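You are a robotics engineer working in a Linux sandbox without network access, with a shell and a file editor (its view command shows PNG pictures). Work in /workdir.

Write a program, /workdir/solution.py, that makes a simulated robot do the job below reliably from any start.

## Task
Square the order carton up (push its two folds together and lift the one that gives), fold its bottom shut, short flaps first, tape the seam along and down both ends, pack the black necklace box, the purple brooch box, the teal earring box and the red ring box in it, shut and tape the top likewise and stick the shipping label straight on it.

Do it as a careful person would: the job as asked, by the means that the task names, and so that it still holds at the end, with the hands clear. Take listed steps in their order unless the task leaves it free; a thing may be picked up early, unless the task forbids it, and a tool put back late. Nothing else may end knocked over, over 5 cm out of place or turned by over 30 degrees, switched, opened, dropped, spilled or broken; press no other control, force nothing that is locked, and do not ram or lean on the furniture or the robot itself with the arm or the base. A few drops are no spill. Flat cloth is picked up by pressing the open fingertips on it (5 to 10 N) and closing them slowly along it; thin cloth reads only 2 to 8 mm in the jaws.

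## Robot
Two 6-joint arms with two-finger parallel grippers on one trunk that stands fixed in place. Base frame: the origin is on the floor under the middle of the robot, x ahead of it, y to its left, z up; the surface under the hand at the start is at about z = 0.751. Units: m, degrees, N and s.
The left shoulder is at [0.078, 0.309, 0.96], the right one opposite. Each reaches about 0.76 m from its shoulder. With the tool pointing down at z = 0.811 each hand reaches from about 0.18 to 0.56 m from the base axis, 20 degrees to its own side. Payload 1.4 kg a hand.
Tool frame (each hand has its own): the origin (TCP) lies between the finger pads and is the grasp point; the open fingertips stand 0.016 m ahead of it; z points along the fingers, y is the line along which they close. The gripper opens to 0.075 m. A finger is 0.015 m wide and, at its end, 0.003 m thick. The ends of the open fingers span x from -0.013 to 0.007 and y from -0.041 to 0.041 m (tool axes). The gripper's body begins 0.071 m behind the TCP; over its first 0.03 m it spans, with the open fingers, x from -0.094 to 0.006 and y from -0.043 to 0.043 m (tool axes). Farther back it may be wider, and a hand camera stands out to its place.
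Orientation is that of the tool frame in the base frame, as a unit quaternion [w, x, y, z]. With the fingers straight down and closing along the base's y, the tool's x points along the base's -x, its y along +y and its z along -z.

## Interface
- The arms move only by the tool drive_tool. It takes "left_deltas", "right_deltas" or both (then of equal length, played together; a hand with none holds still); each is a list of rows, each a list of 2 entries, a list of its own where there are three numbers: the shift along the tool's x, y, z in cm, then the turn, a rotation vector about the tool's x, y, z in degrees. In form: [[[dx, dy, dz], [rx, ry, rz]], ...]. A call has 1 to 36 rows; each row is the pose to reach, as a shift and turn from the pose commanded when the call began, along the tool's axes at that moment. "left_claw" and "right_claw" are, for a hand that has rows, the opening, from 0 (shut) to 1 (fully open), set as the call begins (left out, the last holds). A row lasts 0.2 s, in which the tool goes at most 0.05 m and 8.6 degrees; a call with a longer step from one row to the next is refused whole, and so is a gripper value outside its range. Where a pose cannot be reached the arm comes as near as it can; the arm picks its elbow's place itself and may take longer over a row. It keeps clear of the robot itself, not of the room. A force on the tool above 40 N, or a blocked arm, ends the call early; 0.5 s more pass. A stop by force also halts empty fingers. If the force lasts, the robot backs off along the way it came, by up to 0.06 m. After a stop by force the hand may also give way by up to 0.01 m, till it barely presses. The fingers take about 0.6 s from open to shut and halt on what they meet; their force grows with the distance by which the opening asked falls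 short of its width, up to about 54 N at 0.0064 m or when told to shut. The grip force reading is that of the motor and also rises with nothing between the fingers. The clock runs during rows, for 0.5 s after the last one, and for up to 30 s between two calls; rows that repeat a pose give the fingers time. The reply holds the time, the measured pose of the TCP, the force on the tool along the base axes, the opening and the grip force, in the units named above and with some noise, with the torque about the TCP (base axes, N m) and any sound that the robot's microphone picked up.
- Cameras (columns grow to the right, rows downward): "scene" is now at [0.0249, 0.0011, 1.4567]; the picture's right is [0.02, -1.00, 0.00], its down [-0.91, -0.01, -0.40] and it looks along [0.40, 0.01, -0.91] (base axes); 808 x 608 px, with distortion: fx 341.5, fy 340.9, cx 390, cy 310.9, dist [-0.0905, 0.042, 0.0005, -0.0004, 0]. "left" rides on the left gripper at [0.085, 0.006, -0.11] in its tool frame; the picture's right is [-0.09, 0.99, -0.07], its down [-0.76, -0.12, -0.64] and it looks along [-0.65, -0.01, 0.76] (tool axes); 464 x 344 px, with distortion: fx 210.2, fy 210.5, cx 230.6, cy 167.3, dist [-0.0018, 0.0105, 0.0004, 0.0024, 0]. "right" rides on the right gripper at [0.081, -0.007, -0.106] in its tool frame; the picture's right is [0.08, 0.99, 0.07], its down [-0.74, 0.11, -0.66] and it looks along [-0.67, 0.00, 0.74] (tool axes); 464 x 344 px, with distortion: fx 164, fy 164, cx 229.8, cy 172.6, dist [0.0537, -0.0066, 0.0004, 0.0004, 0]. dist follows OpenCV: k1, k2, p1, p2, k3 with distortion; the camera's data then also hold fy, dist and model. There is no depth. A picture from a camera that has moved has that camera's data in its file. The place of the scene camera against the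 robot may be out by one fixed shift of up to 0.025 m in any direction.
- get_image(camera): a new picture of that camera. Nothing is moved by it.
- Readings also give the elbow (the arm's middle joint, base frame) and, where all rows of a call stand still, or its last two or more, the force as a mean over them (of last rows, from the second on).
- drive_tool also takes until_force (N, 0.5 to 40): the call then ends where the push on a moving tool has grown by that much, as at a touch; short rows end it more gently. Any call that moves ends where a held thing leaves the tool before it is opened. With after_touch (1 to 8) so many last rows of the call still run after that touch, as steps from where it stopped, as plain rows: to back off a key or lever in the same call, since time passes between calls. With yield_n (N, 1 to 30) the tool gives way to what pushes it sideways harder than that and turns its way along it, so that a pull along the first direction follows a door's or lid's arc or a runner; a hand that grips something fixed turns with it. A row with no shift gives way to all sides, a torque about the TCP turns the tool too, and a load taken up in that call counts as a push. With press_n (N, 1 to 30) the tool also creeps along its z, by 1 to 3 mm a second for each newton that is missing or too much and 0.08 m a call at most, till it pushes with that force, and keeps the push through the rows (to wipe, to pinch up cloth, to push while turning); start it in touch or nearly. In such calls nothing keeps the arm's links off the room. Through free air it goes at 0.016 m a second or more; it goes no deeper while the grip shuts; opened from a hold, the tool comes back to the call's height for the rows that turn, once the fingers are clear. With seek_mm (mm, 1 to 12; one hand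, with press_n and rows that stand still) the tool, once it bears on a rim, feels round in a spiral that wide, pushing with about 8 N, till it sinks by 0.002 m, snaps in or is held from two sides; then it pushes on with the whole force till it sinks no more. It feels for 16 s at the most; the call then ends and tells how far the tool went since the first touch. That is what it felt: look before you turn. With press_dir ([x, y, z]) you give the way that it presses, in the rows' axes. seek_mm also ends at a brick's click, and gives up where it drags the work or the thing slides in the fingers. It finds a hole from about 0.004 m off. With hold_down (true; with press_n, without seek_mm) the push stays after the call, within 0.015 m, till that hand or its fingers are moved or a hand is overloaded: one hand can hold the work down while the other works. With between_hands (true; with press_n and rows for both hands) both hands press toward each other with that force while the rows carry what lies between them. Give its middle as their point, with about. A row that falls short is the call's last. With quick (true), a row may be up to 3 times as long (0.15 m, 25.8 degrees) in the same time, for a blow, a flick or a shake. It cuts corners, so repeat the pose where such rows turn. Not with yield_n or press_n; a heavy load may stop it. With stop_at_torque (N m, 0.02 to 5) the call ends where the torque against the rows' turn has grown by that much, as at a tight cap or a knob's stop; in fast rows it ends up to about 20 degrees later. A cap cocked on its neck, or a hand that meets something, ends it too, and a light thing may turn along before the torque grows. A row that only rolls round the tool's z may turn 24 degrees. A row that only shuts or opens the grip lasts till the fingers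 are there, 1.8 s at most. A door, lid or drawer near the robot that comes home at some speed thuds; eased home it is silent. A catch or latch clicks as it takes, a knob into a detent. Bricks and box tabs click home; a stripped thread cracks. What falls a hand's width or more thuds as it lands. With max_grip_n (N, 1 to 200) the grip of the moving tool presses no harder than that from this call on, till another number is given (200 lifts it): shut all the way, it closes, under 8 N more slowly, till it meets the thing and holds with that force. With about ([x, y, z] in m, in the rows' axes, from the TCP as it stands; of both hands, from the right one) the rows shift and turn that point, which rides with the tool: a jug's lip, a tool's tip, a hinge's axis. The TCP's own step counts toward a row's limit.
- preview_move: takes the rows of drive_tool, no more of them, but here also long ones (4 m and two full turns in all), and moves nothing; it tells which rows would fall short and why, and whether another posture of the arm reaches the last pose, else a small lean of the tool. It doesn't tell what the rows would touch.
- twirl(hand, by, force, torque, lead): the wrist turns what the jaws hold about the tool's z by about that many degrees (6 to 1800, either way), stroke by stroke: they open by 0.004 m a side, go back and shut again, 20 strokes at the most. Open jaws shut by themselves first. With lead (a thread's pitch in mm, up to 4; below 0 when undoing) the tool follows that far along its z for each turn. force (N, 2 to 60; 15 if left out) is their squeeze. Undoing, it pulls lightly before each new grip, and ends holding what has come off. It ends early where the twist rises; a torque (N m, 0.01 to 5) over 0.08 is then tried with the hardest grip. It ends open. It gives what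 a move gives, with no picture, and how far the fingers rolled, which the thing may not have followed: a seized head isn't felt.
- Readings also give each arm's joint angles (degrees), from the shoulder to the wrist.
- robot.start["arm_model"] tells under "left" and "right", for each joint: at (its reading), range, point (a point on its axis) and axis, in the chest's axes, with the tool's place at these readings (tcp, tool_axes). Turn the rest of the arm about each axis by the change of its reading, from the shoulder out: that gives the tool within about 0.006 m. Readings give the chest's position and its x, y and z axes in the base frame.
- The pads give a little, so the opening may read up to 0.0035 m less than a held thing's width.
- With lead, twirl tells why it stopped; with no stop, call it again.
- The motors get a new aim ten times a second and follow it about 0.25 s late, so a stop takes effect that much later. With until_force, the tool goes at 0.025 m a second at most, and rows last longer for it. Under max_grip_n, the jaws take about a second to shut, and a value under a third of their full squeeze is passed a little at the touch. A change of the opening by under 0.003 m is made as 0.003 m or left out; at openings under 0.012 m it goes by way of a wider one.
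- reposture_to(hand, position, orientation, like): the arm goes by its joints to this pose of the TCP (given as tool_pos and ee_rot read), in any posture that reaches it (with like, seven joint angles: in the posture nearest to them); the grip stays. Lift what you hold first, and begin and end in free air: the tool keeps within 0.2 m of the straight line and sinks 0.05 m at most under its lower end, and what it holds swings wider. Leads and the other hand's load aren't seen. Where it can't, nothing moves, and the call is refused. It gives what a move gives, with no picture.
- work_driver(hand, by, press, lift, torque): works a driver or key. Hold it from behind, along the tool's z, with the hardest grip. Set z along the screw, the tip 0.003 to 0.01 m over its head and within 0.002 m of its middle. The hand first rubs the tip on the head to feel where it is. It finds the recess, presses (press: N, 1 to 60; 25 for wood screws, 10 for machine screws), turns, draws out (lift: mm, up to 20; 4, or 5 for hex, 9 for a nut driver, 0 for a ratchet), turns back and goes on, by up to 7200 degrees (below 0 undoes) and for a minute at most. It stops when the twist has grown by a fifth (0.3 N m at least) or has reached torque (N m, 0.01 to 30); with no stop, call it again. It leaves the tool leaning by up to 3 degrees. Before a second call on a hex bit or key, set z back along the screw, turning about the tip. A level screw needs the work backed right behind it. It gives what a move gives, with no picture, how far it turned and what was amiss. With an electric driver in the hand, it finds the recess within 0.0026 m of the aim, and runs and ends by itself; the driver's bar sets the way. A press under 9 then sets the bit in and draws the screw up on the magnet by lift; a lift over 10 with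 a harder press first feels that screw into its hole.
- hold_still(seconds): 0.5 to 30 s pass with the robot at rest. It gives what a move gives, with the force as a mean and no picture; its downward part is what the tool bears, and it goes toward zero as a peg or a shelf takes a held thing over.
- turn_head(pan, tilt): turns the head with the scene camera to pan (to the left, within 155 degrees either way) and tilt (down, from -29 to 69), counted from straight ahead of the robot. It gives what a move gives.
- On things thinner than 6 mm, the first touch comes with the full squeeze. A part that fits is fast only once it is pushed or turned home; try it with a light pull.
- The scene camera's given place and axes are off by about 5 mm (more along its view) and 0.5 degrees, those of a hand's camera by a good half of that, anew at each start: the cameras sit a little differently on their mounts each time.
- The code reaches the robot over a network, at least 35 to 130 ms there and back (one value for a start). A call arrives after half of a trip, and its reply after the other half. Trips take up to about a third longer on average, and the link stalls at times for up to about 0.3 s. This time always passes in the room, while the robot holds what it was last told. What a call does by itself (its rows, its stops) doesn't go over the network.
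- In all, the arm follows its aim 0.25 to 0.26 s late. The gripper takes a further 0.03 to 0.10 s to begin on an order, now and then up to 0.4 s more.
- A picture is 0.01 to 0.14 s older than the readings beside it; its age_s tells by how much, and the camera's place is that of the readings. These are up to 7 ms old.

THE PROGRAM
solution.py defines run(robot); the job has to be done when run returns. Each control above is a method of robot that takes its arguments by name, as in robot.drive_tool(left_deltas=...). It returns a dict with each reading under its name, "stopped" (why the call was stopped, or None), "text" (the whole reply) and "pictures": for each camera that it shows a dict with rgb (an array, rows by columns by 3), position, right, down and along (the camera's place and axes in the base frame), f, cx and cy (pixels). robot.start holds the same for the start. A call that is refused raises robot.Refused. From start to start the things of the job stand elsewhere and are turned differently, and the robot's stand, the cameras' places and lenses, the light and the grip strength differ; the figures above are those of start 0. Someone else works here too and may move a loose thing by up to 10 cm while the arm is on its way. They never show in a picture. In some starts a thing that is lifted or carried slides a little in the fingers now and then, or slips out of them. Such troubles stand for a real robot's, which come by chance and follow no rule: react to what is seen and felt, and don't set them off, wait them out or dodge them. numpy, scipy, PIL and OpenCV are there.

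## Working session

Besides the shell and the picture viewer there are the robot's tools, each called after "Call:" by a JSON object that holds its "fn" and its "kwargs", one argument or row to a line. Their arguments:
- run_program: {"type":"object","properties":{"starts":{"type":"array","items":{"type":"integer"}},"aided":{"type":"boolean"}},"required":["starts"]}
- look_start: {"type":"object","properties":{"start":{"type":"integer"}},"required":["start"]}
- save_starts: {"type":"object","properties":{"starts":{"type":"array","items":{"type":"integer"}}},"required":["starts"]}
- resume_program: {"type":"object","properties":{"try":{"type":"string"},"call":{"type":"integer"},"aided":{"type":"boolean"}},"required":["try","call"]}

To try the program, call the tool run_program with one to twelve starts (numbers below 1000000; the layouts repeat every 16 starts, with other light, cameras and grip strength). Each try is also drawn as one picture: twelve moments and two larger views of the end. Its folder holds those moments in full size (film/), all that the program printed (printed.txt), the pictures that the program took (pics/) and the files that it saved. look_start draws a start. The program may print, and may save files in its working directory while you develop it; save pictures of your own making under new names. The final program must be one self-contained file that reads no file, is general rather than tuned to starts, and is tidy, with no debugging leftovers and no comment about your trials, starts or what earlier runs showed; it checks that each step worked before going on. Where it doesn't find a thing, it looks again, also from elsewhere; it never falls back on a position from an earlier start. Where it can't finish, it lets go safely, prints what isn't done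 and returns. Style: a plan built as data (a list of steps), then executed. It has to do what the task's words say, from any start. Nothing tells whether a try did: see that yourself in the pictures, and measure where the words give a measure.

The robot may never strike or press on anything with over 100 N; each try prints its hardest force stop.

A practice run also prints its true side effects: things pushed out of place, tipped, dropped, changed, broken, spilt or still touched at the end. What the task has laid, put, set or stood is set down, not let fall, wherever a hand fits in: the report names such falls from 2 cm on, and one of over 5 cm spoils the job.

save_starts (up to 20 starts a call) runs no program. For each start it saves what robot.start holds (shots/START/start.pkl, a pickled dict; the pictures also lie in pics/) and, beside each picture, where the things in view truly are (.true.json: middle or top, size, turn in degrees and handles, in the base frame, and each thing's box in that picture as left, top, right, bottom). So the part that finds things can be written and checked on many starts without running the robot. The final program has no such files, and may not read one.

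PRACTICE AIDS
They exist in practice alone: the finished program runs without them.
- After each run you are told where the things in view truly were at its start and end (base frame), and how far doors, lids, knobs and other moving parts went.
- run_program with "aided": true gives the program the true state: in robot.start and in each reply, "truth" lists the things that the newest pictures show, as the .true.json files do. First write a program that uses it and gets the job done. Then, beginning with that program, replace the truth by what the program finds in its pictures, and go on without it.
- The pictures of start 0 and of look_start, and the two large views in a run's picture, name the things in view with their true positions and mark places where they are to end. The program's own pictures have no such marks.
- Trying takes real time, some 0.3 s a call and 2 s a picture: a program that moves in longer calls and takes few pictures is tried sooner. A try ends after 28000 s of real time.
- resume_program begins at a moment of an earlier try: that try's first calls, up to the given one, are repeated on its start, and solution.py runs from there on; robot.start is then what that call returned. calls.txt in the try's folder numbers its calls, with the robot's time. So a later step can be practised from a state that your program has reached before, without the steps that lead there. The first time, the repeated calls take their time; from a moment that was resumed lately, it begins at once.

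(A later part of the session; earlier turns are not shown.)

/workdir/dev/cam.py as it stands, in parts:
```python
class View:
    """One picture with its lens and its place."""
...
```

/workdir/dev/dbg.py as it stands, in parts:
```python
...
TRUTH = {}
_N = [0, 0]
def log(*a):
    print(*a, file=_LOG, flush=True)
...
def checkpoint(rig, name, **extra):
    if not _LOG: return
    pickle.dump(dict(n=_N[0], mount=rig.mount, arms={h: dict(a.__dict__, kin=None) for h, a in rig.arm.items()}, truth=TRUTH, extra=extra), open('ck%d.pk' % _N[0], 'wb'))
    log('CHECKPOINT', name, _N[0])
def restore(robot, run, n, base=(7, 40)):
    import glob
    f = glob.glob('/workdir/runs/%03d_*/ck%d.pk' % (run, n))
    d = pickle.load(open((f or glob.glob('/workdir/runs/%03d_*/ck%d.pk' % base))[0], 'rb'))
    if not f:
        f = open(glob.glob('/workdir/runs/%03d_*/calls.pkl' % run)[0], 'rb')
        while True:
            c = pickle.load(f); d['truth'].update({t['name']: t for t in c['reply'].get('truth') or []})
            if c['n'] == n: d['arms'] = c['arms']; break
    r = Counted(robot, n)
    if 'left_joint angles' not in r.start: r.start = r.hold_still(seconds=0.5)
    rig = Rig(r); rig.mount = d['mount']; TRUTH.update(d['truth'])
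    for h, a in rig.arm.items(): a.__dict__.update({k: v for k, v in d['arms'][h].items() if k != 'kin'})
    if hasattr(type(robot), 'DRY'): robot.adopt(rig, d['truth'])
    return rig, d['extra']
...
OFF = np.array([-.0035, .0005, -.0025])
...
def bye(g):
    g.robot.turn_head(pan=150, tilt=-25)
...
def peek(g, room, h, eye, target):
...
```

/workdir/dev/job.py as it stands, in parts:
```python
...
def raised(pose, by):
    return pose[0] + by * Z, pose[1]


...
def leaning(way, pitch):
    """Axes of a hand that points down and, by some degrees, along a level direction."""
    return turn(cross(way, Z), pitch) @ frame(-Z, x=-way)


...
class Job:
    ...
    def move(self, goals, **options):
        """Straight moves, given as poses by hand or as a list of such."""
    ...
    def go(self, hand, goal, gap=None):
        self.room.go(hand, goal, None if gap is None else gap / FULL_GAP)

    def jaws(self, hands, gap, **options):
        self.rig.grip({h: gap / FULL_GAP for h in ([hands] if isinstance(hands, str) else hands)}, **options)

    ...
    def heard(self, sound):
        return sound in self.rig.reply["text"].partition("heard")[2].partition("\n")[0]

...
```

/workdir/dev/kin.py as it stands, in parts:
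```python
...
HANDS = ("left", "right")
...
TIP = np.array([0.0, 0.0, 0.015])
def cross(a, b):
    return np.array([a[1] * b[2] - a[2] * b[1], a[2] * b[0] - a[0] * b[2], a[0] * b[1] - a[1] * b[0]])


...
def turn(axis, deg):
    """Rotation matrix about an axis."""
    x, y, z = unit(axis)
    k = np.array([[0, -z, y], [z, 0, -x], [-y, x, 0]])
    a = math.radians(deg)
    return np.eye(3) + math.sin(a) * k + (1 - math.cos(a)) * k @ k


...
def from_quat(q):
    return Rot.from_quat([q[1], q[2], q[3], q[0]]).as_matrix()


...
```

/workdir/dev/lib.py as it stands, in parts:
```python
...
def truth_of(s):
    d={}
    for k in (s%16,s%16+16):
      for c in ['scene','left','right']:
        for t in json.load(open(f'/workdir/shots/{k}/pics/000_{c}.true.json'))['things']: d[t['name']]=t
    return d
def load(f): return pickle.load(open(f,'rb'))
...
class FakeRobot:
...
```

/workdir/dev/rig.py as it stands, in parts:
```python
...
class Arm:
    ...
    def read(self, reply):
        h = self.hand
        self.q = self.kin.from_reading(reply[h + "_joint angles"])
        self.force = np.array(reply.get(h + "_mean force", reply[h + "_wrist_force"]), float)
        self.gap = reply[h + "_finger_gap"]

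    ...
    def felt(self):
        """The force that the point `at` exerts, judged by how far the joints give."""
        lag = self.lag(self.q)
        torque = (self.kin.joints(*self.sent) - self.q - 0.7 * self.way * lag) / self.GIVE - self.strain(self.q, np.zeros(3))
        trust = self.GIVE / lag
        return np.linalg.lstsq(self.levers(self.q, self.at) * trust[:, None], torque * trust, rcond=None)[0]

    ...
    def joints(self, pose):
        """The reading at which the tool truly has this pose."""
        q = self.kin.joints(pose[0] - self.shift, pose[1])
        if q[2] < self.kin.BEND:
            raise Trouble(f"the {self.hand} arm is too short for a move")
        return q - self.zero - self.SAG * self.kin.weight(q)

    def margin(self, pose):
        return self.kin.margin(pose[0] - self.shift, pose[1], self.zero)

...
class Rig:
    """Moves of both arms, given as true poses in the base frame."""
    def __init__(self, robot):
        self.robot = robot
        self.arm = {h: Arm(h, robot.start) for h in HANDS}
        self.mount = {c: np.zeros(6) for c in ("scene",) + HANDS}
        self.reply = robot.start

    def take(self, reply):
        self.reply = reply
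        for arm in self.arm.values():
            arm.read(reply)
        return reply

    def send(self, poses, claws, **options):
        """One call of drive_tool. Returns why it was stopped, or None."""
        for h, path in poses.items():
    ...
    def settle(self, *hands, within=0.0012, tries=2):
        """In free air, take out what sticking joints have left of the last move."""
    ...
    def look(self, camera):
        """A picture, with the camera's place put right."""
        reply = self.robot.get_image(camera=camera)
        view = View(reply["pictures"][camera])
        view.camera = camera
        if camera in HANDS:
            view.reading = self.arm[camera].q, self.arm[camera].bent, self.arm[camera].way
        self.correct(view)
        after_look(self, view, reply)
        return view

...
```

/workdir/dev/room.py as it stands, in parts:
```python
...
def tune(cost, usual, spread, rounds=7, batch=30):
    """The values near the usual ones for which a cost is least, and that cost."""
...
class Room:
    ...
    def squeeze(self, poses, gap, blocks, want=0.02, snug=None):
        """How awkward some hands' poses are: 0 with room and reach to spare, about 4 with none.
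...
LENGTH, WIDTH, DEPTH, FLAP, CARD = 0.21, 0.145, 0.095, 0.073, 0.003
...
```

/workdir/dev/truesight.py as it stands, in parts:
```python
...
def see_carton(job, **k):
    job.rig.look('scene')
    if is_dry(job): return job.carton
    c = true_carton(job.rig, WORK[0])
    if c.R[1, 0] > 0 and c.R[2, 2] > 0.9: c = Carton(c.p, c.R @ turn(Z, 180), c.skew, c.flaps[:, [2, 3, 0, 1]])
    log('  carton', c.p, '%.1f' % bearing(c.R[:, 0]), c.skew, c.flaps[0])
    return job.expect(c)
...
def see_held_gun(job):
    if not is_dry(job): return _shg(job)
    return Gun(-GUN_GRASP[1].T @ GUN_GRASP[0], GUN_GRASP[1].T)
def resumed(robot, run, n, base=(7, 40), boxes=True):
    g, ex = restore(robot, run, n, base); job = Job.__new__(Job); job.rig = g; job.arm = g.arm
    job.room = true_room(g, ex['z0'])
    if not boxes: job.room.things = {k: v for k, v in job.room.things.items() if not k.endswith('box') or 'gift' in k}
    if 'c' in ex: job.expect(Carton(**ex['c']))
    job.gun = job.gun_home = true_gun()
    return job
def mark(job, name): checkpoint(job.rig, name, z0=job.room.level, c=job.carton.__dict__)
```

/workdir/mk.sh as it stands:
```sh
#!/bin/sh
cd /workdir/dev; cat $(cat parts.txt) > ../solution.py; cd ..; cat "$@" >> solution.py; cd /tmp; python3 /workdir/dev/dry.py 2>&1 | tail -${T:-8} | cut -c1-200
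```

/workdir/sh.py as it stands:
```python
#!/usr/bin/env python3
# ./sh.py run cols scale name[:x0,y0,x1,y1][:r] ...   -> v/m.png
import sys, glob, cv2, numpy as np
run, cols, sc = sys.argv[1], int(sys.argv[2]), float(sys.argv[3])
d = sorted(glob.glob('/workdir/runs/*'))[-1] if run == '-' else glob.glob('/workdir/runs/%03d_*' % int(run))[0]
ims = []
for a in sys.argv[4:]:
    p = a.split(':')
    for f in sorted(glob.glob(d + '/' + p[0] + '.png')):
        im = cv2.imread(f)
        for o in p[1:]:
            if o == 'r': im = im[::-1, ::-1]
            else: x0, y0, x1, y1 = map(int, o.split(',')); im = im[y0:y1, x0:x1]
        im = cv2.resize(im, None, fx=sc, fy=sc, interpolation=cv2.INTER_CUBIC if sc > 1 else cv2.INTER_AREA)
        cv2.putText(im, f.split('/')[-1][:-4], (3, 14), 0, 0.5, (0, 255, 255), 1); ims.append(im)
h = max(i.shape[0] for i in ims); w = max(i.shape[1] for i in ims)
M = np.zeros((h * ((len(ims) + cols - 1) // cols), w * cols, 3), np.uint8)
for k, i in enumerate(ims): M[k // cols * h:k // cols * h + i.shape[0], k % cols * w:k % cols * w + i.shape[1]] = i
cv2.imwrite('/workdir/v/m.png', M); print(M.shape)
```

View /workdir/v/m.png

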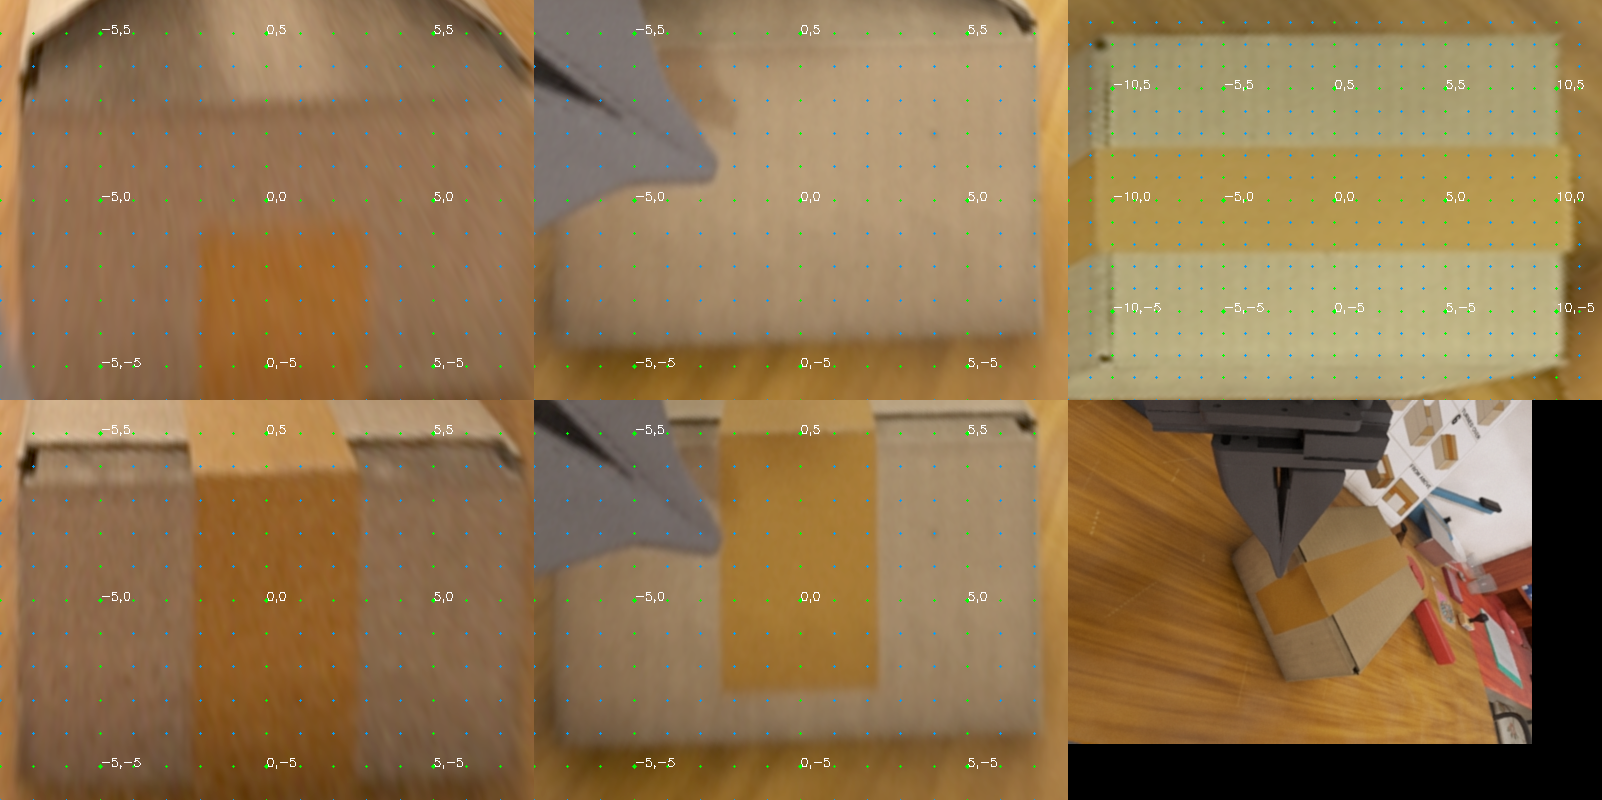

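```bash
cd /workdir && for r in runs/03[1-9]* runs/04*; do if grep -q 'snap' $r/log.txt 2>/dev/null; then echo "== $r"; grep -E -B7 -A1 'snap' $r/log.txt | grep -v '^--' | sed -E 's/ e\[[^]]*\]//; s/ g[0-9.]+ / /' | cut -c1-150 | head -30; fi; done; ls runs | sed -n '29,42p' | tr '\n' ' '; grep -l snap runs/*/log.txt runs/*/printed.txt
```

```text
== runs/031_start3
   roller s 118 c 4 z -61 tilt 21 F [-3.1 -0.5 -0.5]
PIC 150s ftf=1
CHECKPOINT down 150
#151 t=201 r[296 13 979] f[1 -2 0]  C[0.409,-0.224,0.865] y-47 t90 gun[0.324,-0.02,0.972] y-48 t90
   roller s 118 c 2 z -60 tilt 35 F [-2.6  0.4 -0.3]
#152 t=203 r[312 -6 1000] f[2 -2 -1]  gun[0.338,-0.037,0.987] y-48 t90 ktf=1.9
   roller s 116 c 3 z -59 tilt 44 F [-2.7  0.  -0.5]
#153 t=205 r[326 -20 1013] f[1 -2 0] heard: snap C[0.41,-0.225,0.865] y-47 t90 gun[0.35,-0.049,0.994] y-48 t90
   roller s 115 c 2 z -59 tilt 51 F [-2.3  0.3 -0.3]
== runs/034_start3
#149 t=199 l[485 -107 925] f[-1 1 -14] r[281 28 993] e[2 -4 -2] f[2 -3 1] g21.7 heard: rip C[0.413,-0.23,0.865] y-46 t90 fbf=90 gun[0.309,-0.005,0.997
   roller s 112 c 4 z -10 tilt 21 F [-3.5  0.4  0.5]
#150 t=201 l[485 -107 925] f[-1 1 -14] r[280 29 945] e[1 -3 -2] f[3 -3 -1] g21.7 heard: rip gun[0.309,-0.005,0.949] y-49 t89
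   roller s 114 c 3 z -58 tilt 20 F [-4.2  0.1 -0.6]
#151 t=203 l[489 -109 925] f[0 -1 -14] r[257 55 950] e[-1 0 -2] f[0 0 0] g21.7  gun[0.287,0.021,0.953] y-48 t90
   roller s 150 c 1 z -56 tilt 22 F [ 0.  -0.1  0.2]
#152 t=204 l[489 -109 925] f[0 0 -14] r[269 42 1153] e[0 0 2] f[0 0 0] g22.0 the left forearm leant on something, up to 5 N / heard: snap gun[0.294,0.
   roller s 171 c -1 z 101 tilt 41 F [-0.2  0.2 -0.4]
031_start3 032_start3 033_start3 034_start3 035_start3 036_start3 037_start3 038_start3 039_start3 040_start3 041_start3 042_start3 043_start3 044_start3 runs/030_start3/log.txt
runs/031_start3/log.txt
runs/034_start3/log.txt
runs/053_start3/log.txt
runs/056_start3/log.txt
```

```bash
cd /workdir && cat > dev/exp39.py <<'E'
def run(robot):
    job = resumed(robot, 56, 396, base=(55, 370), boxes=False)
    c, right = job.carton, job.arm['right']
    way, across, lid = -c.R[:, 0], c.R[:, 1], c.p + (DEPTH / 2 + 0.002) * Z
    held = see_held_gun(job)
    def roller(s, z, tilt, *_):
        nose = turn(across, tilt) @ -way
        R = np.c_[nose, cross(nose, across), -across] @ held.R.T
        return lid + s * way + z * Z - R @ right.at, R
    def roll(rows):
        for row in rows:
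            job.move({"right": roller(*row)}, step=row[5], push={"right": row[3] * way + row[4] * Z}, spin=3)
            p, R = right.pose; d = p + R @ right.at - lid; a = (R @ held.R)[:, 0]
            log('   roller s %.0f c %.0f z %.0f tilt %.0f' % (1000 * d @ way, 1000 * d @ across, 1000 * d[2], math.degrees(math.atan2(-a[2], -a @ way))), 'F', np.round([right.felt @ way, right.felt @ across, right.felt[2]], 1))
    roll([(0.122, -0.04, 33, -5, -0.3, 0.005)])
    for t in (40, 45, 49, 53, 57, 62, 67):
        roll([(0.122 + max(0, t - 48) * 0.0005, -0.04, t, -5, 0, 0.005)])
        if t in (45, 57): job.rig.look('scene')
        if job.heard('snap'): break
    job.rig.look('scene')
    for s in (0.14, 0.15, 0.16, 0.17, 0.18, 0.2, 0.22):
        roll([(s, -0.04, t, 0, 0, 0.01)])
        if job.heard('snap'): break
    job.rig.look('scene')
    bye(job.rig)
E
T=3 ./mk.sh dev/job.py dev/sight_gun.py dev/flaps.py dev/tape.py dev/truesight.py dev/exp39.py | grep -v roller
```

```text
dry ok: 20 calls, 15 s
```

Call:
{"fn": "resume_program", "kwargs": {
  "try": "056_start3",
  "call": 396,
  "aided": true
}}

```text
start 3: the program ran to its end; ended at 656 s after 17 calls; force stops 0; side effects: order carton back top is still touched; order gun is still touched; picture: runs/057_start3/film.png
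truly, at the start (base frame, m): order carton middle [0.466, -0.13, 0.746], turned -87.0 degrees; black necklace box middle [0.392, 0.201, 0.759], turned -120.0 degrees; order carton inside top [0.424, -0.132, 0.82], turned -87.0 degrees; purple brooch box middle [0.351, 0.082, 0.761], turned -90.0 degrees; teal earring box middle [0.457, 0.096, 0.76], turned -101.0 degrees; red ring box middle [0.498, 0.204, 0.765], turned -83.0 degrees; shipping label middle [0.595, 0.101, 0.82], turned -95.0 degrees; order carton left bottom flap middle [0.384, -0.101, 0.752], turned to 0.0 degrees (shut 90.0, open 0.0); order carton front bottom flap middle [0.382, -0.133, 0.746], turned to 0.0 degrees (shut 90.0, open 0.0); order carton left wall middle [0.465, -0.097, 0.752], turned to 2.0 degrees (shut 90.0, open 0.0); order carton back bottom flap middle [0.389, -0.278, 0.755], turned to 0.0 degrees (shut 90.0, open 0.0); order carton back wall middle [0.473, -0.274, 0.755], turned to 178.0 degrees (shut 90.0, open 0.0); order carton left top flap middle [0.545, -0.093, 0.752], turned to 0.0 degrees (shut 90.0, open 0.0); order carton front top flap middle [0.55, -0.126, 0.746], turned to 0.0 degrees (shut 90.0, open 0.0); order carton back top flap middle [0.557, -0.271, 0.755], turned to 0.0 degrees (shut 90.0, open 0.0); label feeder middle [0.621, 0.098, 0.782], turned -95.0 degrees
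truly, at the end (base frame, m): order carton middle [0.412, -0.261, 0.794], turned 132.0 degrees; order carton back top flap middle [0.494, -0.186, 0.841], turned to 90.3 degrees (shut 90.0, open 0.0); order carton right top flap middle [0.42, -0.16, 0.838], turned to 90.0 degrees (shut 90.0, open 0.0); red tape gun middle [0.286, -0.01, 0.942], turned -47.0 degrees; order carton back wall middle [0.522, -0.162, 0.794], turned to 90.3 degrees (shut 90.0, open 0.0); order carton right wall middle [0.395, -0.132, 0.794], turned to 89.7 degrees (shut 90.0, open 0.0); order carton front top flap middle [0.439, -0.237, 0.841], turned to 90.3 degrees (shut 90.0, open 0.0); leaflet middle [0.878, -0.311, 0.939], turned -88.0 degrees
truly, parts that move: order carton left bottom flap turns from 90 (shut) to 0 (open) degrees: 0 at the start, 0 to 0 on the way, 0 at the end; order carton front bottom flap turns from 90 (shut) to 0 (open) degrees: 0 at the start, 0 to 0 on the way, 0 at the end; order carton left wall turns from 90 (shut) to 0 (open) degrees: 2 at the start, 2 to 89.7 on the way, 89.7 at the end; order carton back bottom flap turns from 90 (shut) to 0 (open) degrees: 0 at the start, 0 to 0 on the way, 0 at the end; order carton back wall turns from 90 (shut) to 0 (open) degrees: 178 at the start, 90.3 to 178 on the way, 90.3 at the end; order carton left top flap turns from 90 (shut) to 0 (open) degrees: 0 at the start, 0 to 90 on the way, 90 at the end; order carton front top flap turns from 90 (shut) to 0 (open) degrees: 0 at the start, 0 to 90.3 on the way, 90.3 at the end; order carton back top flap turns from 90 (shut) to 0 (open) degrees: 0 at the start, 0 to 90.3 on the way, 90.3 at the end
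```

```bash
cd /workdir && ./lg 200 170 | grep -E 'carton|CHECK|TROUB|roller|heard|stop|reach|held|PIC' | sed -E 's/ e\[[^]]*\]//; s/ g[0-9.]+ / /'
```

```text
PIC 397r C[0.412,-0.261,0.794] y132 t90 ftf=90 gun[0.324,-0.051,0.948] y-50 t89 ktf=90 kw=90 label[0.592,0.126,0.82] y-123 t0 ltf=90 rtf=90 rw=90
  held [3.  1.8 0.7] [ 0.    -0.046  0.   ] 0.034 mm 0.61
#398 t=642 r[291 -19 927] f[3 -3 0] heard: rip gun[0.32,-0.053,0.921] y-49 t89
   roller s 116 c -5 z -39 tilt 31 F [-4.5  0.5 -0.3]
#399 t=644 r[302 -31 943] f[3 -3 0] heard: rip gun[0.331,-0.065,0.931] y-48 t90
   roller s 117 c -4 z -40 tilt 39 F [-4.6 -0.1 -0.4]
   roller s 117 c -3 z -39 tilt 44 F [-4.5 -0.2 -0.4]
PIC 401s 
   roller s 117 c -1 z -37 tilt 48 F [-4.5 -0.2 -0.7]
#403 t=647 r[325 -56 970] f[3 -3 -1] heard: snap gun[0.351,-0.085,0.949] y-47 t91
   roller s 118 c -2 z -37 tilt 52 F [-4.6  0.3 -1. ]
PIC 404s 
   roller s 143 c -1 z -44 tilt 54 F [ 0.1 -0.8  0.6]
   roller s 152 c -1 z -44 tilt 53 F [ 0.2 -0.9  0.5]
   roller s 162 c -1 z -43 tilt 53 F [-0.1 -0.2  0.3]
   roller s 172 c -1 z -44 tilt 53 F [-0.1 -0.3  0.3]
   roller s 182 c -1 z -43 tilt 53 F [-0.1 -0.5  0.1]
   roller s 202 c -1 z -44 tilt 53 F [ 0.4 -1.1  1.3]
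   roller s 223 c -0 z -43 tilt 54 F [ 0.1 -0.8  0.9]
PIC 412s 
```

```bash
cd /workdir && sed -n '1,/^class Carton/p' dev/room.py
```

```text
# ---------------------------------------------------------------- shapes and clearances


def block(centre, axes, size):
    """A box as one row of numbers: middle, axes, half sizes."""
    return np.r_[centre, np.ravel(axes), np.asarray(size) / 2]


def distances(points, blocks):
    """Distance of each point from the nearest block; below zero inside one."""
    axes = blocks[:, 3:12].reshape(-1, 3, 3)
    over = np.abs(points @ axes - np.einsum("ni,nij->nj", blocks[:, :3], axes)[:, None]) - blocks[:, None, 12:]
    outside = np.maximum(over, 0)
    return (np.sqrt(np.einsum("nmi,nmi->nm", outside, outside)) + np.minimum(over.max(2), 0)).min(0)


def skin(sections, spacing=0.011):
    """Points on a body given by its sections (z, x from, x to, y from, y to)."""
    points = []
    for a, b in zip(sections, sections[1:]):
        for z, x0, x1, y0, y1 in np.linspace(a, b, math.ceil(np.abs(np.subtract(a, b)).max() / spacing) + 1):
            xs, ys = (np.linspace(lo, hi, math.ceil((hi - lo) / spacing) + 1) for lo, hi in ((x0, x1), (y0, y1)))
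            points += [(x, y, z) for x in xs for y in ys if x in (x0, x1) or y in (y0, y1)]
    return np.unique(np.round(points, 5), axis=0)


FINGER = skin([(0.015, -0.008, 0.007, 0, 0.003), (0, -0.02, 0.007, 0, 0.006), (-0.02, -0.04, 0.007, 0, 0.012),
               (-0.038, -0.06, 0.007, 0, 0.021), (-0.052, -0.095, 0.007, 0, 0.03)])
PALM = skin([(-0.057, -0.095, 0.007, -0.045, 0.045), (-0.085, -0.095, 0.007, -0.045, 0.045)], 0.016)
KNOBS = np.array([(-0.044, 0, z, 0.031) for z in (-0.1, -0.125, -0.15, -0.175)]
                 + [(x, 0, -0.122, 0.012) for x in (0, 0.02, 0.04, 0.06)] + [(0.095, 0, -0.123, 0.021)])


def hand_balls(pose, gap):
    """The gripper and its camera as balls (x, y, z, radius)."""
    finger = FINGER + [0, gap / 2, 0]
    points = np.vstack([finger, finger * [1, -1, 1], PALM])
    balls = np.vstack([np.c_[points, np.zeros(len(points))], KNOBS])
    balls[:, :3] = balls[:, :3] @ pose[1].T + pose[0]
    return balls


def link_balls(kin, q):
    """Upper arm, forearm and wrist as balls."""
    shoulder, elbow, pitch, wrist, _, _ = kin.links(q)
    across = turn(Z, q[0])[:, 1]
    corner = elbow + 0.06 * turn(across, kin.BEND - 90) @ unit(pitch - elbow)
    motor = wrist + 0.063 * cross(wrist - pitch, across) / kin.WRIST
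    return np.vstack([np.linspace(np.r_[a, ra], np.r_[b, rb], n) for a, ra, b, rb, n in (
        ((shoulder + elbow) / 2, 0.04, elbow, 0.05, 4), (corner, 0.045, pitch, 0.04, 8), (pitch, 0.042, motor, 0.032, 3),
        (wrist, 0.032, motor, 0.032, 3), (motor, 0.032, motor + (pitch - wrist) * 0.6, 0.036, 2))])


def filled(blocks, spacing=0.025):
    """Points all over some blocks."""
    points = []
    for b in blocks:
        grid = np.meshgrid(*(np.linspace(-h, h, math.ceil(2 * h / spacing) + 1) if h > 0.002 else [0] for h in b[12:]))
        points.append(b[:3] + np.reshape(grid, (3, -1)).T @ b[3:12].reshape(3, 3).T)
    return np.vstack(points)


def tune(cost, usual, spread, rounds=7, batch=30):
    """The values near the usual ones for which a cost is least, and that cost."""
    usual, spread = np.array(usual, float), np.array(spread, float)
    dice = np.random.default_rng(0)
    tried = [(cost(usual), np.zeros(len(usual)))]
    width = np.full(len(usual), 1.2)
    for k in range(rounds if tried[0][0] > 0.02 else 0):
        for _ in range(batch if k else 2 * batch):
            x = tried[dice.integers(min(len(tried), 4)) if k else 0][1] + width * dice.standard_normal(len(usual))
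            if k == 0 or 0.1 * x @ x < tried[3][0]:
                tried.append((cost(usual + x * spread) + 0.1 * x @ x, x))
        tried.sort(key=lambda t: t[0])
        width = 0.4 * width + 0.4 * np.std([x for _, x in tried[:6]], 0)
    total, x = tried[0]
    return usual + x * spread, total - 0.1 * x @ x


class Room:
    """What stands around, and moves that keep clear of it."""

    def __init__(self, rig, level):
        self.rig, self.level = rig, level
        self.things = {"table": [block([0.9, 0, level - 0.1], np.eye(3), [1.6, 3, 0.2])],
                       "robot": [block([0.035, 0, 0.85], np.eye(3), [0.23, 0.85, 0.086]),
                                 block([-0.04, 0, 1.2], np.eye(3), [0.08, 0.08, 0.62]),
                                 block([0.02, 0, 1.46], np.eye(3), [0.14, 0.16, 0.12])]}
        self.load = {h: np.zeros((0, 3)) for h in HANDS}

    def blocks(self, skip=()):
        return np.vstack([b for name, b in self.things.items() if name not in skip])

    def carry(self, hand, name):
        """From now on a thing rides with a hand."""
        p, R = self.rig.arm[hand].pose
        self.load[hand] = (filled(self.things.pop(name)) - p) @ R

    def drop(self, hand):
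        self.load[hand] = np.zeros((0, 3))

    def balls(self, hand, q, gap=None):
        arm = self.rig.arm[hand]
        p, R = pose = arm.true_pose(q, 0)
        load = self.load[hand] @ R.T + p
        return np.vstack([link_balls(arm.kin, q + arm.zero) + np.r_[arm.shift, 0], np.c_[load, np.zeros(len(load))],
                          hand_balls(pose, arm.gap if gap is None else gap)])

    @staticmethod
    def between(a, b):
        """Clearance between two arms, beyond what the robot itself insists on."""
        a, b = (s[(s[:, 3] > 0) | (np.arange(len(s)) % 3 == 0)] for s in (a, b))
        ra, rb = (s[:, 3] + 0.03 * (s[:, 3] >= 0.04) for s in (a, b))
        return (cdist(a[:, :3], b[:, :3]) - ra[:, None] - rb).min() - 0.012

    def other(self, hand):
        hand = HANDS[1 - HANDS.index(hand)]
        return self.balls(hand, self.rig.arm[hand].want)

    def squeeze(self, poses, gap, blocks, want=0.02, snug=None):
        """How awkward some hands' poses are: 0 with room and reach to spare, about 4 with none.

        The whole arm should keep `want` from the blocks; `snug` ones may be near the fingertips.
        """
        cost, shapes = 0.0, []
        for hand, pose in poses.items():
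            arm = self.rig.arm[hand]
            spare = arm.margin(pose)
            cost += 4 * max(0, 1 - spare / 12) ** 2
            if spare <= 0:
                cost += 8
                continue
            balls = self.balls(hand, arm.joints(pose), gap[hand] if isinstance(gap, dict) else gap)
            shapes.append(balls)
            cost += 4 * max(0, 1 - (distances(balls[:, :3], blocks) - balls[:, 3]).min() / want) ** 2
            if snug is not None:
                behind = np.clip(np.abs((balls[:, :3] - pose[0]) @ pose[1][:, 2] - TIP[2]) / 4 - 0.007, -0.005, 0.012)
                cost += 4 * max(0, (behind + balls[:, 3] - distances(balls[:, :3], snug)).max() / 0.012) ** 2
        if len(shapes) == 2:
            cost += 4 * max(0, 1 - self.between(*shapes) / 0.025) ** 2
        return cost

    def route(self, hand, goal, gap):
        """Joint angles to pass on a clear way to the goal."""
        arm, blocks, other = self.rig.arm[hand], self.blocks(), self.other(hand)

        def clearance(q):
            balls = self.balls(hand, q, gap)
            return min((distances(balls[:, :3], blocks) - balls[:, 3]).min(), self.between(balls, other))

        def length(a, b):
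            return np.linalg.norm((a - b) * [0.008, 0.008, 0.007, 0.0045, 0.0035, 0.0025])

        ends = [(q, clearance(q) - 0.003) for q in (arm.want, goal)]

        def clear(a, b):
            n = 2 + int(length(a, b) / 0.025)
            for s in sorted(np.arange(1, n + 1), key=lambda i: -(i & -i) - n * (i == n)):
                q = a + (b - a) * s / n
                if clearance(q) < min(0.03, *(c + 0.1 * length(q, e) for e, c in ends)):
                    return False
            return True

        if clear(arm.want, goal):
            return [goal]
        dice = np.random.default_rng(0)
        trees = [[arm.want]], [[goal]]
        found = []
        for k in range(1500):
            q = arm.want + dice.random() * (goal - arm.want) + [0, -8, -4, 0, 0, 0]
            q = np.clip(q + dice.standard_normal(6) * min(12 + k / 8, 35), arm.kin.LOW + 5, arm.kin.HIGH - 5)
            links = []
            for tree in trees:
                near = min(tree, key=lambda chain: length(chain[-1], q) + 0.05 * len(chain))
                for stop in (q, near[-1] + (q - near[-1]) * min(0.5, 0.08 / length(q, near[-1]))):
                    if stop[2] > 20 and clear(near[-1], stop):
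                        tree.append(near + [stop])
                        links += [tree[-1]] if stop is q else []
                        break
            if len(links) == 2:
                found.append(links[0] + links[1][-2::-1])
                if len(found) == 5:
                    break
        if not found:
            raise Trouble(f"the {hand} arm finds no clear way")
        return min(found, key=lambda chain: sum(map(length, chain, chain[1:])))[1:]

    def go(self, hand, goal, claw=None):
        """Through free air to a pose or to joint angles."""
        arm = self.rig.arm[hand]
        goal = arm.joints(goal) if isinstance(goal, tuple) else np.array(goal, float)
        gap = max(arm.gap, FULL_GAP * (claw or 0))
        for _ in range(2):
            step = 0.035 if len(self.load[hand]) else 0.05
            if not self.rig.swing({hand: self.route(hand, goal, gap)}, {} if claw is None else {hand: claw}, step):
                return
        raise Trouble(f"the {hand} arm was stopped on its way")


# ---------------------------------------------------------------- the things of the job

LENGTH, WIDTH, DEPTH, FLAP, CARD = 0.21, 0.145, 0.095, 0.073, 0.003


class Carton:
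```

```bash
cd /workdir && python3 - <<'E'
s=open('dev/rig.py').read()
s=s.replace("""        self.reply = robot.start

""","""        self.reply = robot.start
        self.seat = {h: self.camera_seat(h, robot.start) for h in HANDS if h in robot.start.get("pictures", ())}

    @staticmethod
    def camera_seat(hand, start):
        \"\"\"The tool's pose in the axes of its camera.\"\"\"
        view, axes = View(start["pictures"][hand]), Rot.from_quat(np.roll(start[hand + "_ee_rot"], -1)).as_matrix()
        return (start[hand + "_tool_pos"] - view.p) @ view.R, view.R.T @ axes

""",1)
s=s.replace("""            view.reading = self.arm[camera].q, self.arm[camera].bent, self.arm[camera].way
""","""            arm, (p, R) = self.arm[camera], self.seat[camera]
            arm.q = arm.kin.joints(view.p + view.R @ p, view.R @ R)
            view.reading = arm.q, arm.bent, arm.way
""")
open('dev/rig.py','w').write(s)
s=open('dev/dbg.py').read()
s=s.replace("rig = Rig(r); rig.mount = d['mount'];","rig = Rig(r); rig.seat = d.get('seat') or {h: Rig.camera_seat(h, pickle.load(open('/workdir/shots/3/start.pkl', 'rb'))) for h in HANDS}; rig.mount = d['mount'];")
s=s.replace("dict(n=_N[0], mount=rig.mount,","dict(n=_N[0], mount=rig.mount, seat=rig.seat,")
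open('dev/dbg.py','w').write(s)
E
cat > /tmp/scanl.py <<'E'
exec(open('/workdir/dev/lib.py').read()); exec(open('/workdir/dev/job.py').read())
g=Rig(FakeRobot(3)); A=g.arm['left']
st=g.robot.start
for h in HANDS:
    v=View(st['pictures'][h]); p,R=g.seat[h]; print(g.arm[h].kin.joints(v.p+v.R@p,v.R@R)-g.arm[h].q)
print(A.kin.LOW,A.kin.HIGH)
for s in range(16):
    T=truth_of(s); t=T['shipping label']; way=turn(Z,t['yaw'])@Y; e=np.array(t['centre'])-0.057*way; o=[]
    for off in (-75,-60,-45,-30,-15,0,15,30,45,60):
        best=0
        for pitch in range(90,30,-5):
            if max(A.margin((e,leaning(turn(Z,off)@way,pitch)@turn(Z,r))) for r in (90,-90))>4: best=pitch; break
        o.append(best)
    f=T['label feeder']; tb=T['teal earring box']
    print(s,e,t['yaw'],o,np.round((np.array(f['centre'])-t['centre'])@turn(Z,t['yaw']),3),f['size'],t['size'])
E
python3 /tmp/scanl.py; cat dev/dry.py
```

```text
[-0.034  0.002  0.045 -0.017  0.048  0.079]
[ 0.037  0.061 -0.069  0.027 -0.047 -0.007]
[-148.  -88.    2.  -88.  -88. -118.] [148. 118. 175.  88.  88. 118.]
0 [0.532 0.068 0.826] -97.0 [90, 90, 85, 80, 80, 85, 90, 90, 90, 0] [-0.     0.026 -0.037] [0.12, 0.118, 0.075] [0.076, 0.114, 0.0]
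1 [0.476 0.03  0.822] -90.0 [90, 85, 80, 75, 80, 85, 90, 90, 0, 0] [ 0.     0.026 -0.038] [0.12, 0.118, 0.075] [0.076, 0.114, 0.0]
# dry run of solution.py on a purely kinematic robot
import sys, pickle, runpy, numpy as np
S = runpy.run_path('/workdir/solution.py'); globals().update({k: v for k, v in S.items() if not k.startswith('__')})
class Dry:
    DRY = 1
    class Refused(Exception): pass
    def __init__(s, n):
        s.start = pickle.load(open(f'/workdir/shots/{n}/start.pkl', 'rb')); s.kin = {h: Kinematics(h) for h in HANDS}
        s.pose = {h: s.kin[h].pose(s.kin[h].from_reading(s.start['arm_model'][h]['at'])) for h in HANDS}; s.gap = dict(left=.075, right=.075); s.t = 0; s.truth = []; s.n = 0
    def adopt(s, rig, truth):
        s.pose = {h: a.sent for h, a in rig.arm.items()}; s.truth = list(truth.values())
    def reply(s):
        r = dict(s.start, stopped=None, text='', clock=s.t, truth=s.truth); s.n += 1
        for h in HANDS:
            q = s.kin[h].joints(*s.pose[h]); d = s.kin[h].side
            r[h + '_joint angles'] = [-d * q[0], q[1], 0, q[2], q[3], d * q[4] + 90, -d * q[5]]; r[h + '_finger_gap'] = s.gap[h]
        return r
    def drive_tool(s, **k):
        for h in HANDS:
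            if h + '_deltas' in k:
                rows = k[h + '_deltas']; assert 1 <= len(rows) <= 36; p, R = s.pose[h]; last = p, R; m = 3 if k.get('quick') else 1
                for d, r in rows:
                    new = p + R @ d / 100, R @ from_rotvec(r); a, b = apart(last, new); last = new
                    if a > .05 * m or b > 8.6 * m: raise s.Refused('step too long')
                s.pose[h] = last
                if h + '_claw' in k: s.gap[h] = k[h + '_claw'] * .075
        s.t += .5 + .2 * len(rows); return s.reply()
    def hold_still(s, seconds): s.t += seconds; return s.reply()
    def get_image(s, camera): return s.reply()
    def turn_head(s, pan, tilt): return s.reply()
    def reposture_to(s, hand, position, orientation, like=None): s.pose[hand] = np.array(position), from_quat(orientation); return s.reply()
r = Dry(int(sys.argv[1]) if len(sys.argv) > 1 else 3); run(r); print('dry ok: %d calls, %.0f s' % (r.n, r.t))Traceback (most recent call last):
  File "/tmp/scanl.py", line 14, in <module>
    f=T['label feeder']; tb=T['teal earring box']
      ~^^^^^^^^^^^^^^^^
KeyError: 'label feeder'
```

```bash
cd /workdir && sed -i "s/    f=T\['label feeder'\]; tb=T\['teal earring box'\]//; s/,np.round((np.array(f.*$/)/" /tmp/scanl.py && cat >> /tmp/scanl.py <<'E'
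print('place')
for cx,cy,yaw in ((0.465,-0.21,-46),(0.465,-0.21,-56)):
  way=turn(Z,yaw)@X; e=np.array([cx,cy,0.845])-0.057*way; o=[]
  for off in (-75,-60,-45,-30,-15,0,15,30,45,60):
    best=0
    for pitch in range(90,30,-5):
        if max(A.margin((e,leaning(turn(Z,off)@way,pitch)@turn(Z,r))) for r in (90,-90))>4: best=pitch; break
    o.append(best)
  print(o)
E
python3 /tmp/scanl.py | tail -19; sed -n '/^class Carton/,/^class Gun/p' dev/room.py
```

```text
0 [0.532 0.068 0.826] -97.0 [90, 90, 85, 80, 80, 85, 90, 90, 90, 0]
1 [0.476 0.03  0.822] -90.0 [90, 85, 80, 75, 80, 85, 90, 90, 0, 0]
2 [ 0.519 -0.039  0.83 ] -101.0 [90, 90, 90, 85, 90, 90, 90, 90, 0, 0]
3 [0.538 0.106 0.82 ] -95.0 [90, 90, 85, 80, 80, 80, 85, 90, 90, 0]
4 [0.474 0.054 0.82 ] -84.0 [85, 80, 75, 75, 80, 85, 90, 80, 40, 0]
5 [ 0.591 -0.022  0.832] -112.0 [90, 90, 90, 90, 90, 90, 90, 90, 90, 0]
6 [0.626 0.073 0.831] -100.0 [90, 90, 90, 90, 90, 90, 90, 90, 90, 0]
7 [0.513 0.075 0.829] -85.0 [90, 85, 80, 80, 80, 85, 90, 90, 0, 0]
8 [0.47  0.103 0.83 ] -89.0 [85, 80, 75, 75, 75, 80, 85, 90, 80, 45]
9 [0.525 0.179 0.82 ] -88.0 [90, 85, 80, 75, 75, 80, 85, 90, 90, 70]
10 [ 0.571 -0.021  0.831] -96.0 [90, 90, 90, 90, 90, 90, 90, 90, 0, 0]
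11 [0.632 0.1   0.828] -95.0 [90, 90, 90, 90, 90, 90, 90, 90, 90, 0]
12 [0.545 0.174 0.817] -91.0 [90, 90, 85, 80, 75, 80, 85, 90, 90, 70]
13 [0.537 0.17  0.824] -82.0 [90, 85, 80, 75, 75, 80, 85, 90, 80, 0]
14 [ 0.628 -0.004  0.831] -90.0 [90, 90, 90, 90, 90, 90, 90, 90, 0, 0]
15 [0.538 0.17  0.816] -79.0 [90, 85, 80, 75, 80, 85, 85, 90, 80, 0]
place
[0, 90, 90, 90, 90, 90, 90, 90, 90, 90]
[0, 90, 90, 90, 90, 90, 90, 90, 90, 90]
class Carton:
    """The carton's place and shape.

    Its x runs along the long walls and its z toward the end being worked on (end 0).
    Sides 0 and 2 are the long ones. Flap angles count inward from straight on.
    """

    def __init__(self, p, R, skew=90.0, flaps=0.0):
        self.p, self.R, self.skew = np.array(p, float), R, skew
        self.flaps = np.zeros((2, 4)) + flaps

    def moved(self, x, y, yaw):
        return Carton([x, y, self.p[2]], turn(Z, yaw - bearing(self.R[:, 0])) @ self.R, self.skew, self.flaps)

    def folded(self, *angles):
        return Carton(self.p, self.R, self.skew, [angles, self.flaps[1]])

    def corners(self):
        """The middles of the four creases between the walls; 0 and 2 are the two folds."""
        u, d = self.R[:, 0] * LENGTH / 2, self.R @ turn(Z, self.skew)[:, 0] * WIDTH / 2
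        return self.p + np.array([-u - d, u - d, u + d, d - u])

    def side(self, i):
        """The middle of a wall's inner face, the way it runs and the way out."""
        corners = self.corners()
        a, b = corners[i % 4], corners[(i + 1) % 4]
        along = unit(b - a)
        return (a + b) / 2, along, cross(along, self.R[:, 2])

    def hinge(self, i, end=0):
        middle, _, out = self.side(i)
        return middle + out * CARD / 2 + self.R[:, 2] * (1 - 2 * end) * (DEPTH / 2 - 0.0035 * (i % 2))

    def flap(self, i, end=0, angle=None):
        """The way from a flap's hinge to its free edge, and the way its outer face looks."""
        a = math.radians(self.flaps[end, i] if angle is None else angle)
        up, out = self.R[:, 2] * (1 - 2 * end), self.side(i)[2]
        return up * math.cos(a) - out * math.sin(a), up * math.sin(a) + out * math.cos(a)

    def blocks(self):
        """Four walls, the four flaps of end 0, the four of end 1."""
        walls, flaps = [], [[], []]
        for i in range(4):
            middle, along, out = self.side(i)
            span = (LENGTH, WIDTH)[i % 2]
            walls.append(block(middle + out * CARD / 2, np.c_[along, self.R[:, 2], out], [span, DEPTH - 0.007 * (i % 2), CARD]))
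            for end in (0, 1):
                run, face = self.flap(i, end)
                flaps[end].append(block(self.hinge(i, end) + run * FLAP / 2, np.c_[along, run, face], [span - 0.005, FLAP, CARD]))
        return np.array(walls + flaps[0] + flaps[1])


class Gun:
```

```bash
cd /workdir && cat > dev/exp40.py <<'E'
def true_label():
    t = TRUTH['shipping label']; return np.array(t['centre']) + OFF, turn(Z, t['yaw']) @ Y
def run(robot):
    job = resumed(robot, 56, 415, boxes=False); room = job.room; L = job.arm['left']
    try:
        c = see_carton(job); p, way = true_label(); log(p, way, TRUTH['shipping label'])
        e = p - 0.057 * way
        def pinch(x): 
            R = leaning(turn(Z, x[0]) @ way, x[1]) @ turn(Z, -90)
            return e + 0.014 * way - R @ TIP, R
        blocks = room.blocks(['shipping label', 'label feeder'])
        x, _ = tune(lambda x: room.squeeze({'left': pinch(x)}, 0.03, blocks) + room.squeeze({'left': (pinch(x)[0] - 0.04 * way, pinch(x)[1])}, 0.03, blocks), [0, 82], [10, 5])
        P = pinch(x); log(P[1])
        job.go('left', (P[0] - 0.045 * way, P[1]), 0.03); job.rig.settle('left'); job.rig.look('left')
        peek(job.rig, room, 'right', e + [-0.03, -0.2, 0.09], p)
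        job.move({'left': P}, step=0.01); job.rig.settle('left'); job.rig.look('left'); job.rig.look('right')
        job.jaws('left', 0, rows=4, max_grip_n=200); job.rig.look('left'); job.rig.look('right')
        job.move({'left': raised(P, 0.015)}, step=0.004); job.rig.look('right')
        job.move({'left': raised(P, 0.05)}, step=0.006); job.rig.look('right'); job.rig.look('left'); job.rig.look('scene')
        mark(job, 'label lifted')
    except Trouble as e: log('TROUBLE', e)
    bye(job.rig)
E
T=13 ./mk.sh dev/job.py dev/sight_gun.py dev/flaps.py dev/tape.py dev/truesight.py dev/exp40.py | grep -v roller
```

```text
[0.589 0.127 0.818] [ 0.839 -0.545  0.   ] {'name': 'shipping label', 'centre': [0.592, 0.126, 0.82], 'size': [0.076, 0.114, 0.0], 'yaw': -123.0, 'tilt': 0, 'foot_top_z': [0.82, 0.82]}
  tune run [-9 77] 0.0 
[[-0.665 -0.167  0.728]
 [-0.747  0.149 -0.648]
 [-0.    -0.975 -0.224]]
  tune peek [40 42 88 -3 5 -67] 2.0 
peek [ 39.903  42.246  88.126  -3.405   4.871 -66.812] 1.9998952601710145
dry ok: 23 calls, 18 s
```

Call:
{"fn": "resume_program", "kwargs": {
  "try": "056_start3",
  "call": 415,
  "aided": true
}}

```text
start 3: the program ran to its end; ended at 694 s after 19 calls; force stops 0; side effects: order label is still touched; picture: runs/058_start3/film.png
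truly, at the start (base frame, m): order carton middle [0.466, -0.13, 0.746], turned -87.0 degrees; black necklace box middle [0.392, 0.201, 0.759], turned -120.0 degrees; order carton inside top [0.424, -0.132, 0.82], turned -87.0 degrees; purple brooch box middle [0.351, 0.082, 0.761], turned -90.0 degrees; teal earring box middle [0.457, 0.096, 0.76], turned -101.0 degrees; red ring box middle [0.498, 0.204, 0.765], turned -83.0 degrees; shipping label middle [0.595, 0.101, 0.82], turned -95.0 degrees; order carton left bottom flap middle [0.384, -0.101, 0.752], turned to 0.0 degrees (shut 90.0, open 0.0); order carton front bottom flap middle [0.382, -0.133, 0.746], turned to 0.0 degrees (shut 90.0, open 0.0); order carton left wall middle [0.465, -0.097, 0.752], turned to 2.0 degrees (shut 90.0, open 0.0); order carton back bottom flap middle [0.389, -0.278, 0.755], turned to 0.0 degrees (shut 90.0, open 0.0); order carton back wall middle [0.473, -0.274, 0.755], turned to 178.0 degrees (shut 90.0, open 0.0); order carton left top flap middle [0.545, -0.093, 0.752], turned to 0.0 degrees (shut 90.0, open 0.0); order carton front top flap middle [0.55, -0.126, 0.746], turned to 0.0 degrees (shut 90.0, open 0.0); order carton back top flap middle [0.557, -0.271, 0.755], turned to 0.0 degrees (shut 90.0, open 0.0); label feeder middle [0.621, 0.098, 0.782], turned -95.0 degrees
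truly, at the end (base frame, m): shipping label middle [0.586, 0.129, 0.85], turned -123.0 degrees; label feeder middle [0.621, 0.098, 0.782], turned -95.0 degrees; order slip middle [0.595, 0.382, 0.745], turned -68.0 degrees; label printer power button middle [0.871, -0.046, 0.832], slid to -0.0 (shut 0.0, open 0.002); seal embosser handle middle [0.899, 0.284, 0.827], turned to -0.0 degrees (shut 0.0, open 18.0); label printer print button middle [0.871, -0.114, 0.832], slid to -0.0 (shut 0.0, open 0.002); gift box lid middle [0.718, 0.498, 0.772], turned -177.0 degrees; code scanner middle [0.906, 0.105, 0.876], turned -90.0 degrees; gift box middle [0.718, 0.498, 0.76], turned -177.0 degrees; label printer middle [0.89, -0.081, 0.787], turned -90.0 degrees; seal embosser middle [0.917, 0.285, 0.774], turned -90.0 degrees; label printer lid middle [0.945, -0.08, 0.843], turned to -0.0 degrees (shut 0.0, open 100.0)
truly, parts that move: order carton left bottom flap turns from 90 (shut) to 0 (open) degrees: 0 at the start, 0 to 0 on the way, 0 at the end; order carton front bottom flap turns from 90 (shut) to 0 (open) degrees: 0 at the start, 0 to 0 on the way, 0 at the end; order carton left wall turns from 90 (shut) to 0 (open) degrees: 2 at the start, 2 to 2 on the way, 2 at the end; order carton back bottom flap turns from 90 (shut) to 0 (open) degrees: 0 at the start, 0 to 0 on the way, 0 at the end; order carton back wall turns from 90 (shut) to 0 (open) degrees: 178 at the start, 90.3 to 178 on the way, 90.3 at the end; order carton left top flap turns from 90 (shut) to 0 (open) degrees: 0 at the start, 0 to 90 on the way, 90 at the end; order carton front top flap turns from 90 (shut) to 0 (open) degrees: 0 at the start, 0 to 90.3 on the way, 90.3 at the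 end; order carton back top flap turns from 90 (shut) to 0 (open) degrees: 0 at the start, 0 to 90.3 on the way, 90.3 at the end
```

```bash
cd /workdir && ./lg 200 190; ./sh.py - 3 1.1 '*[lr]:r'
```

```text
/workdir/runs/058_start3/
PIC 416s C[0.412,-0.261,0.794] y132 t90 ftf=90 gun[0.555,-0.451,0.774] y38 t0 ktf=90 label[0.592,0.126,0.82] y-123 t0 rtf=90
  carton [ 0.463 -0.211  0.791] -47.9 90 [90.3 90.  90.3 90. ]
[0.589 0.127 0.818] [ 0.839 -0.545  0.   ] {'name': 'shipping label', 'centre': [0.592, 0.126, 0.82], 'size': [0.076, 0.114, 0.0], 'yaw': -123.0, 'tilt': 0, 'foot_top_z': [0.82, 0.82]}
  tune run [-9 77] 0.0 
[[-0.665 -0.167  0.728]
 [-0.747  0.149 -0.648]
 [-0.    -0.975 -0.224]]
#417 t=678 l[504 185 821] e[1 1 0] f[0 -1 0] g30.0  kw=90 rw=90
PIC 418l 
  tune peek [42 43 94 -14 -0.532 -79] 1.1 
peek [ 42.082  43.085  94.414 -13.776  -0.532 -78.652] 1.0545851175088568
#419 t=683 r[528 71 867] e[-2 0 -3] f[0 0 0] g44.7  
PIC 421r 
#422 t=686 l[541 160 820] e[0 0 -1] f[1 -1 0] g30.0  
PIC 423l 
PIC 424r 
#425 t=688 l[543 160 824] e[1 0 3] f[1 0 -1] g0.3  label[0.592,0.126,0.825] y-123 t1
PIC 426l 
PIC 427r 
#428 t=689 l[542 160 835] e[0 0 -1] f[0 0 0] g0.3  label[0.59,0.126,0.83] y-123 t10
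PIC 429r 
#430 t=691 l[542 160 870] e[0 0 -1] f[0 0 0] g0.3  label[0.586,0.128,0.851] y-123 t27
PIC 431r label[0.586,0.128,0.85] y-123 t27
PIC 432l label[0.586,0.129,0.85] y-123 t28
PIC 433s 
CHECKPOINT label lifted 433
(1134, 1530, 3)
```

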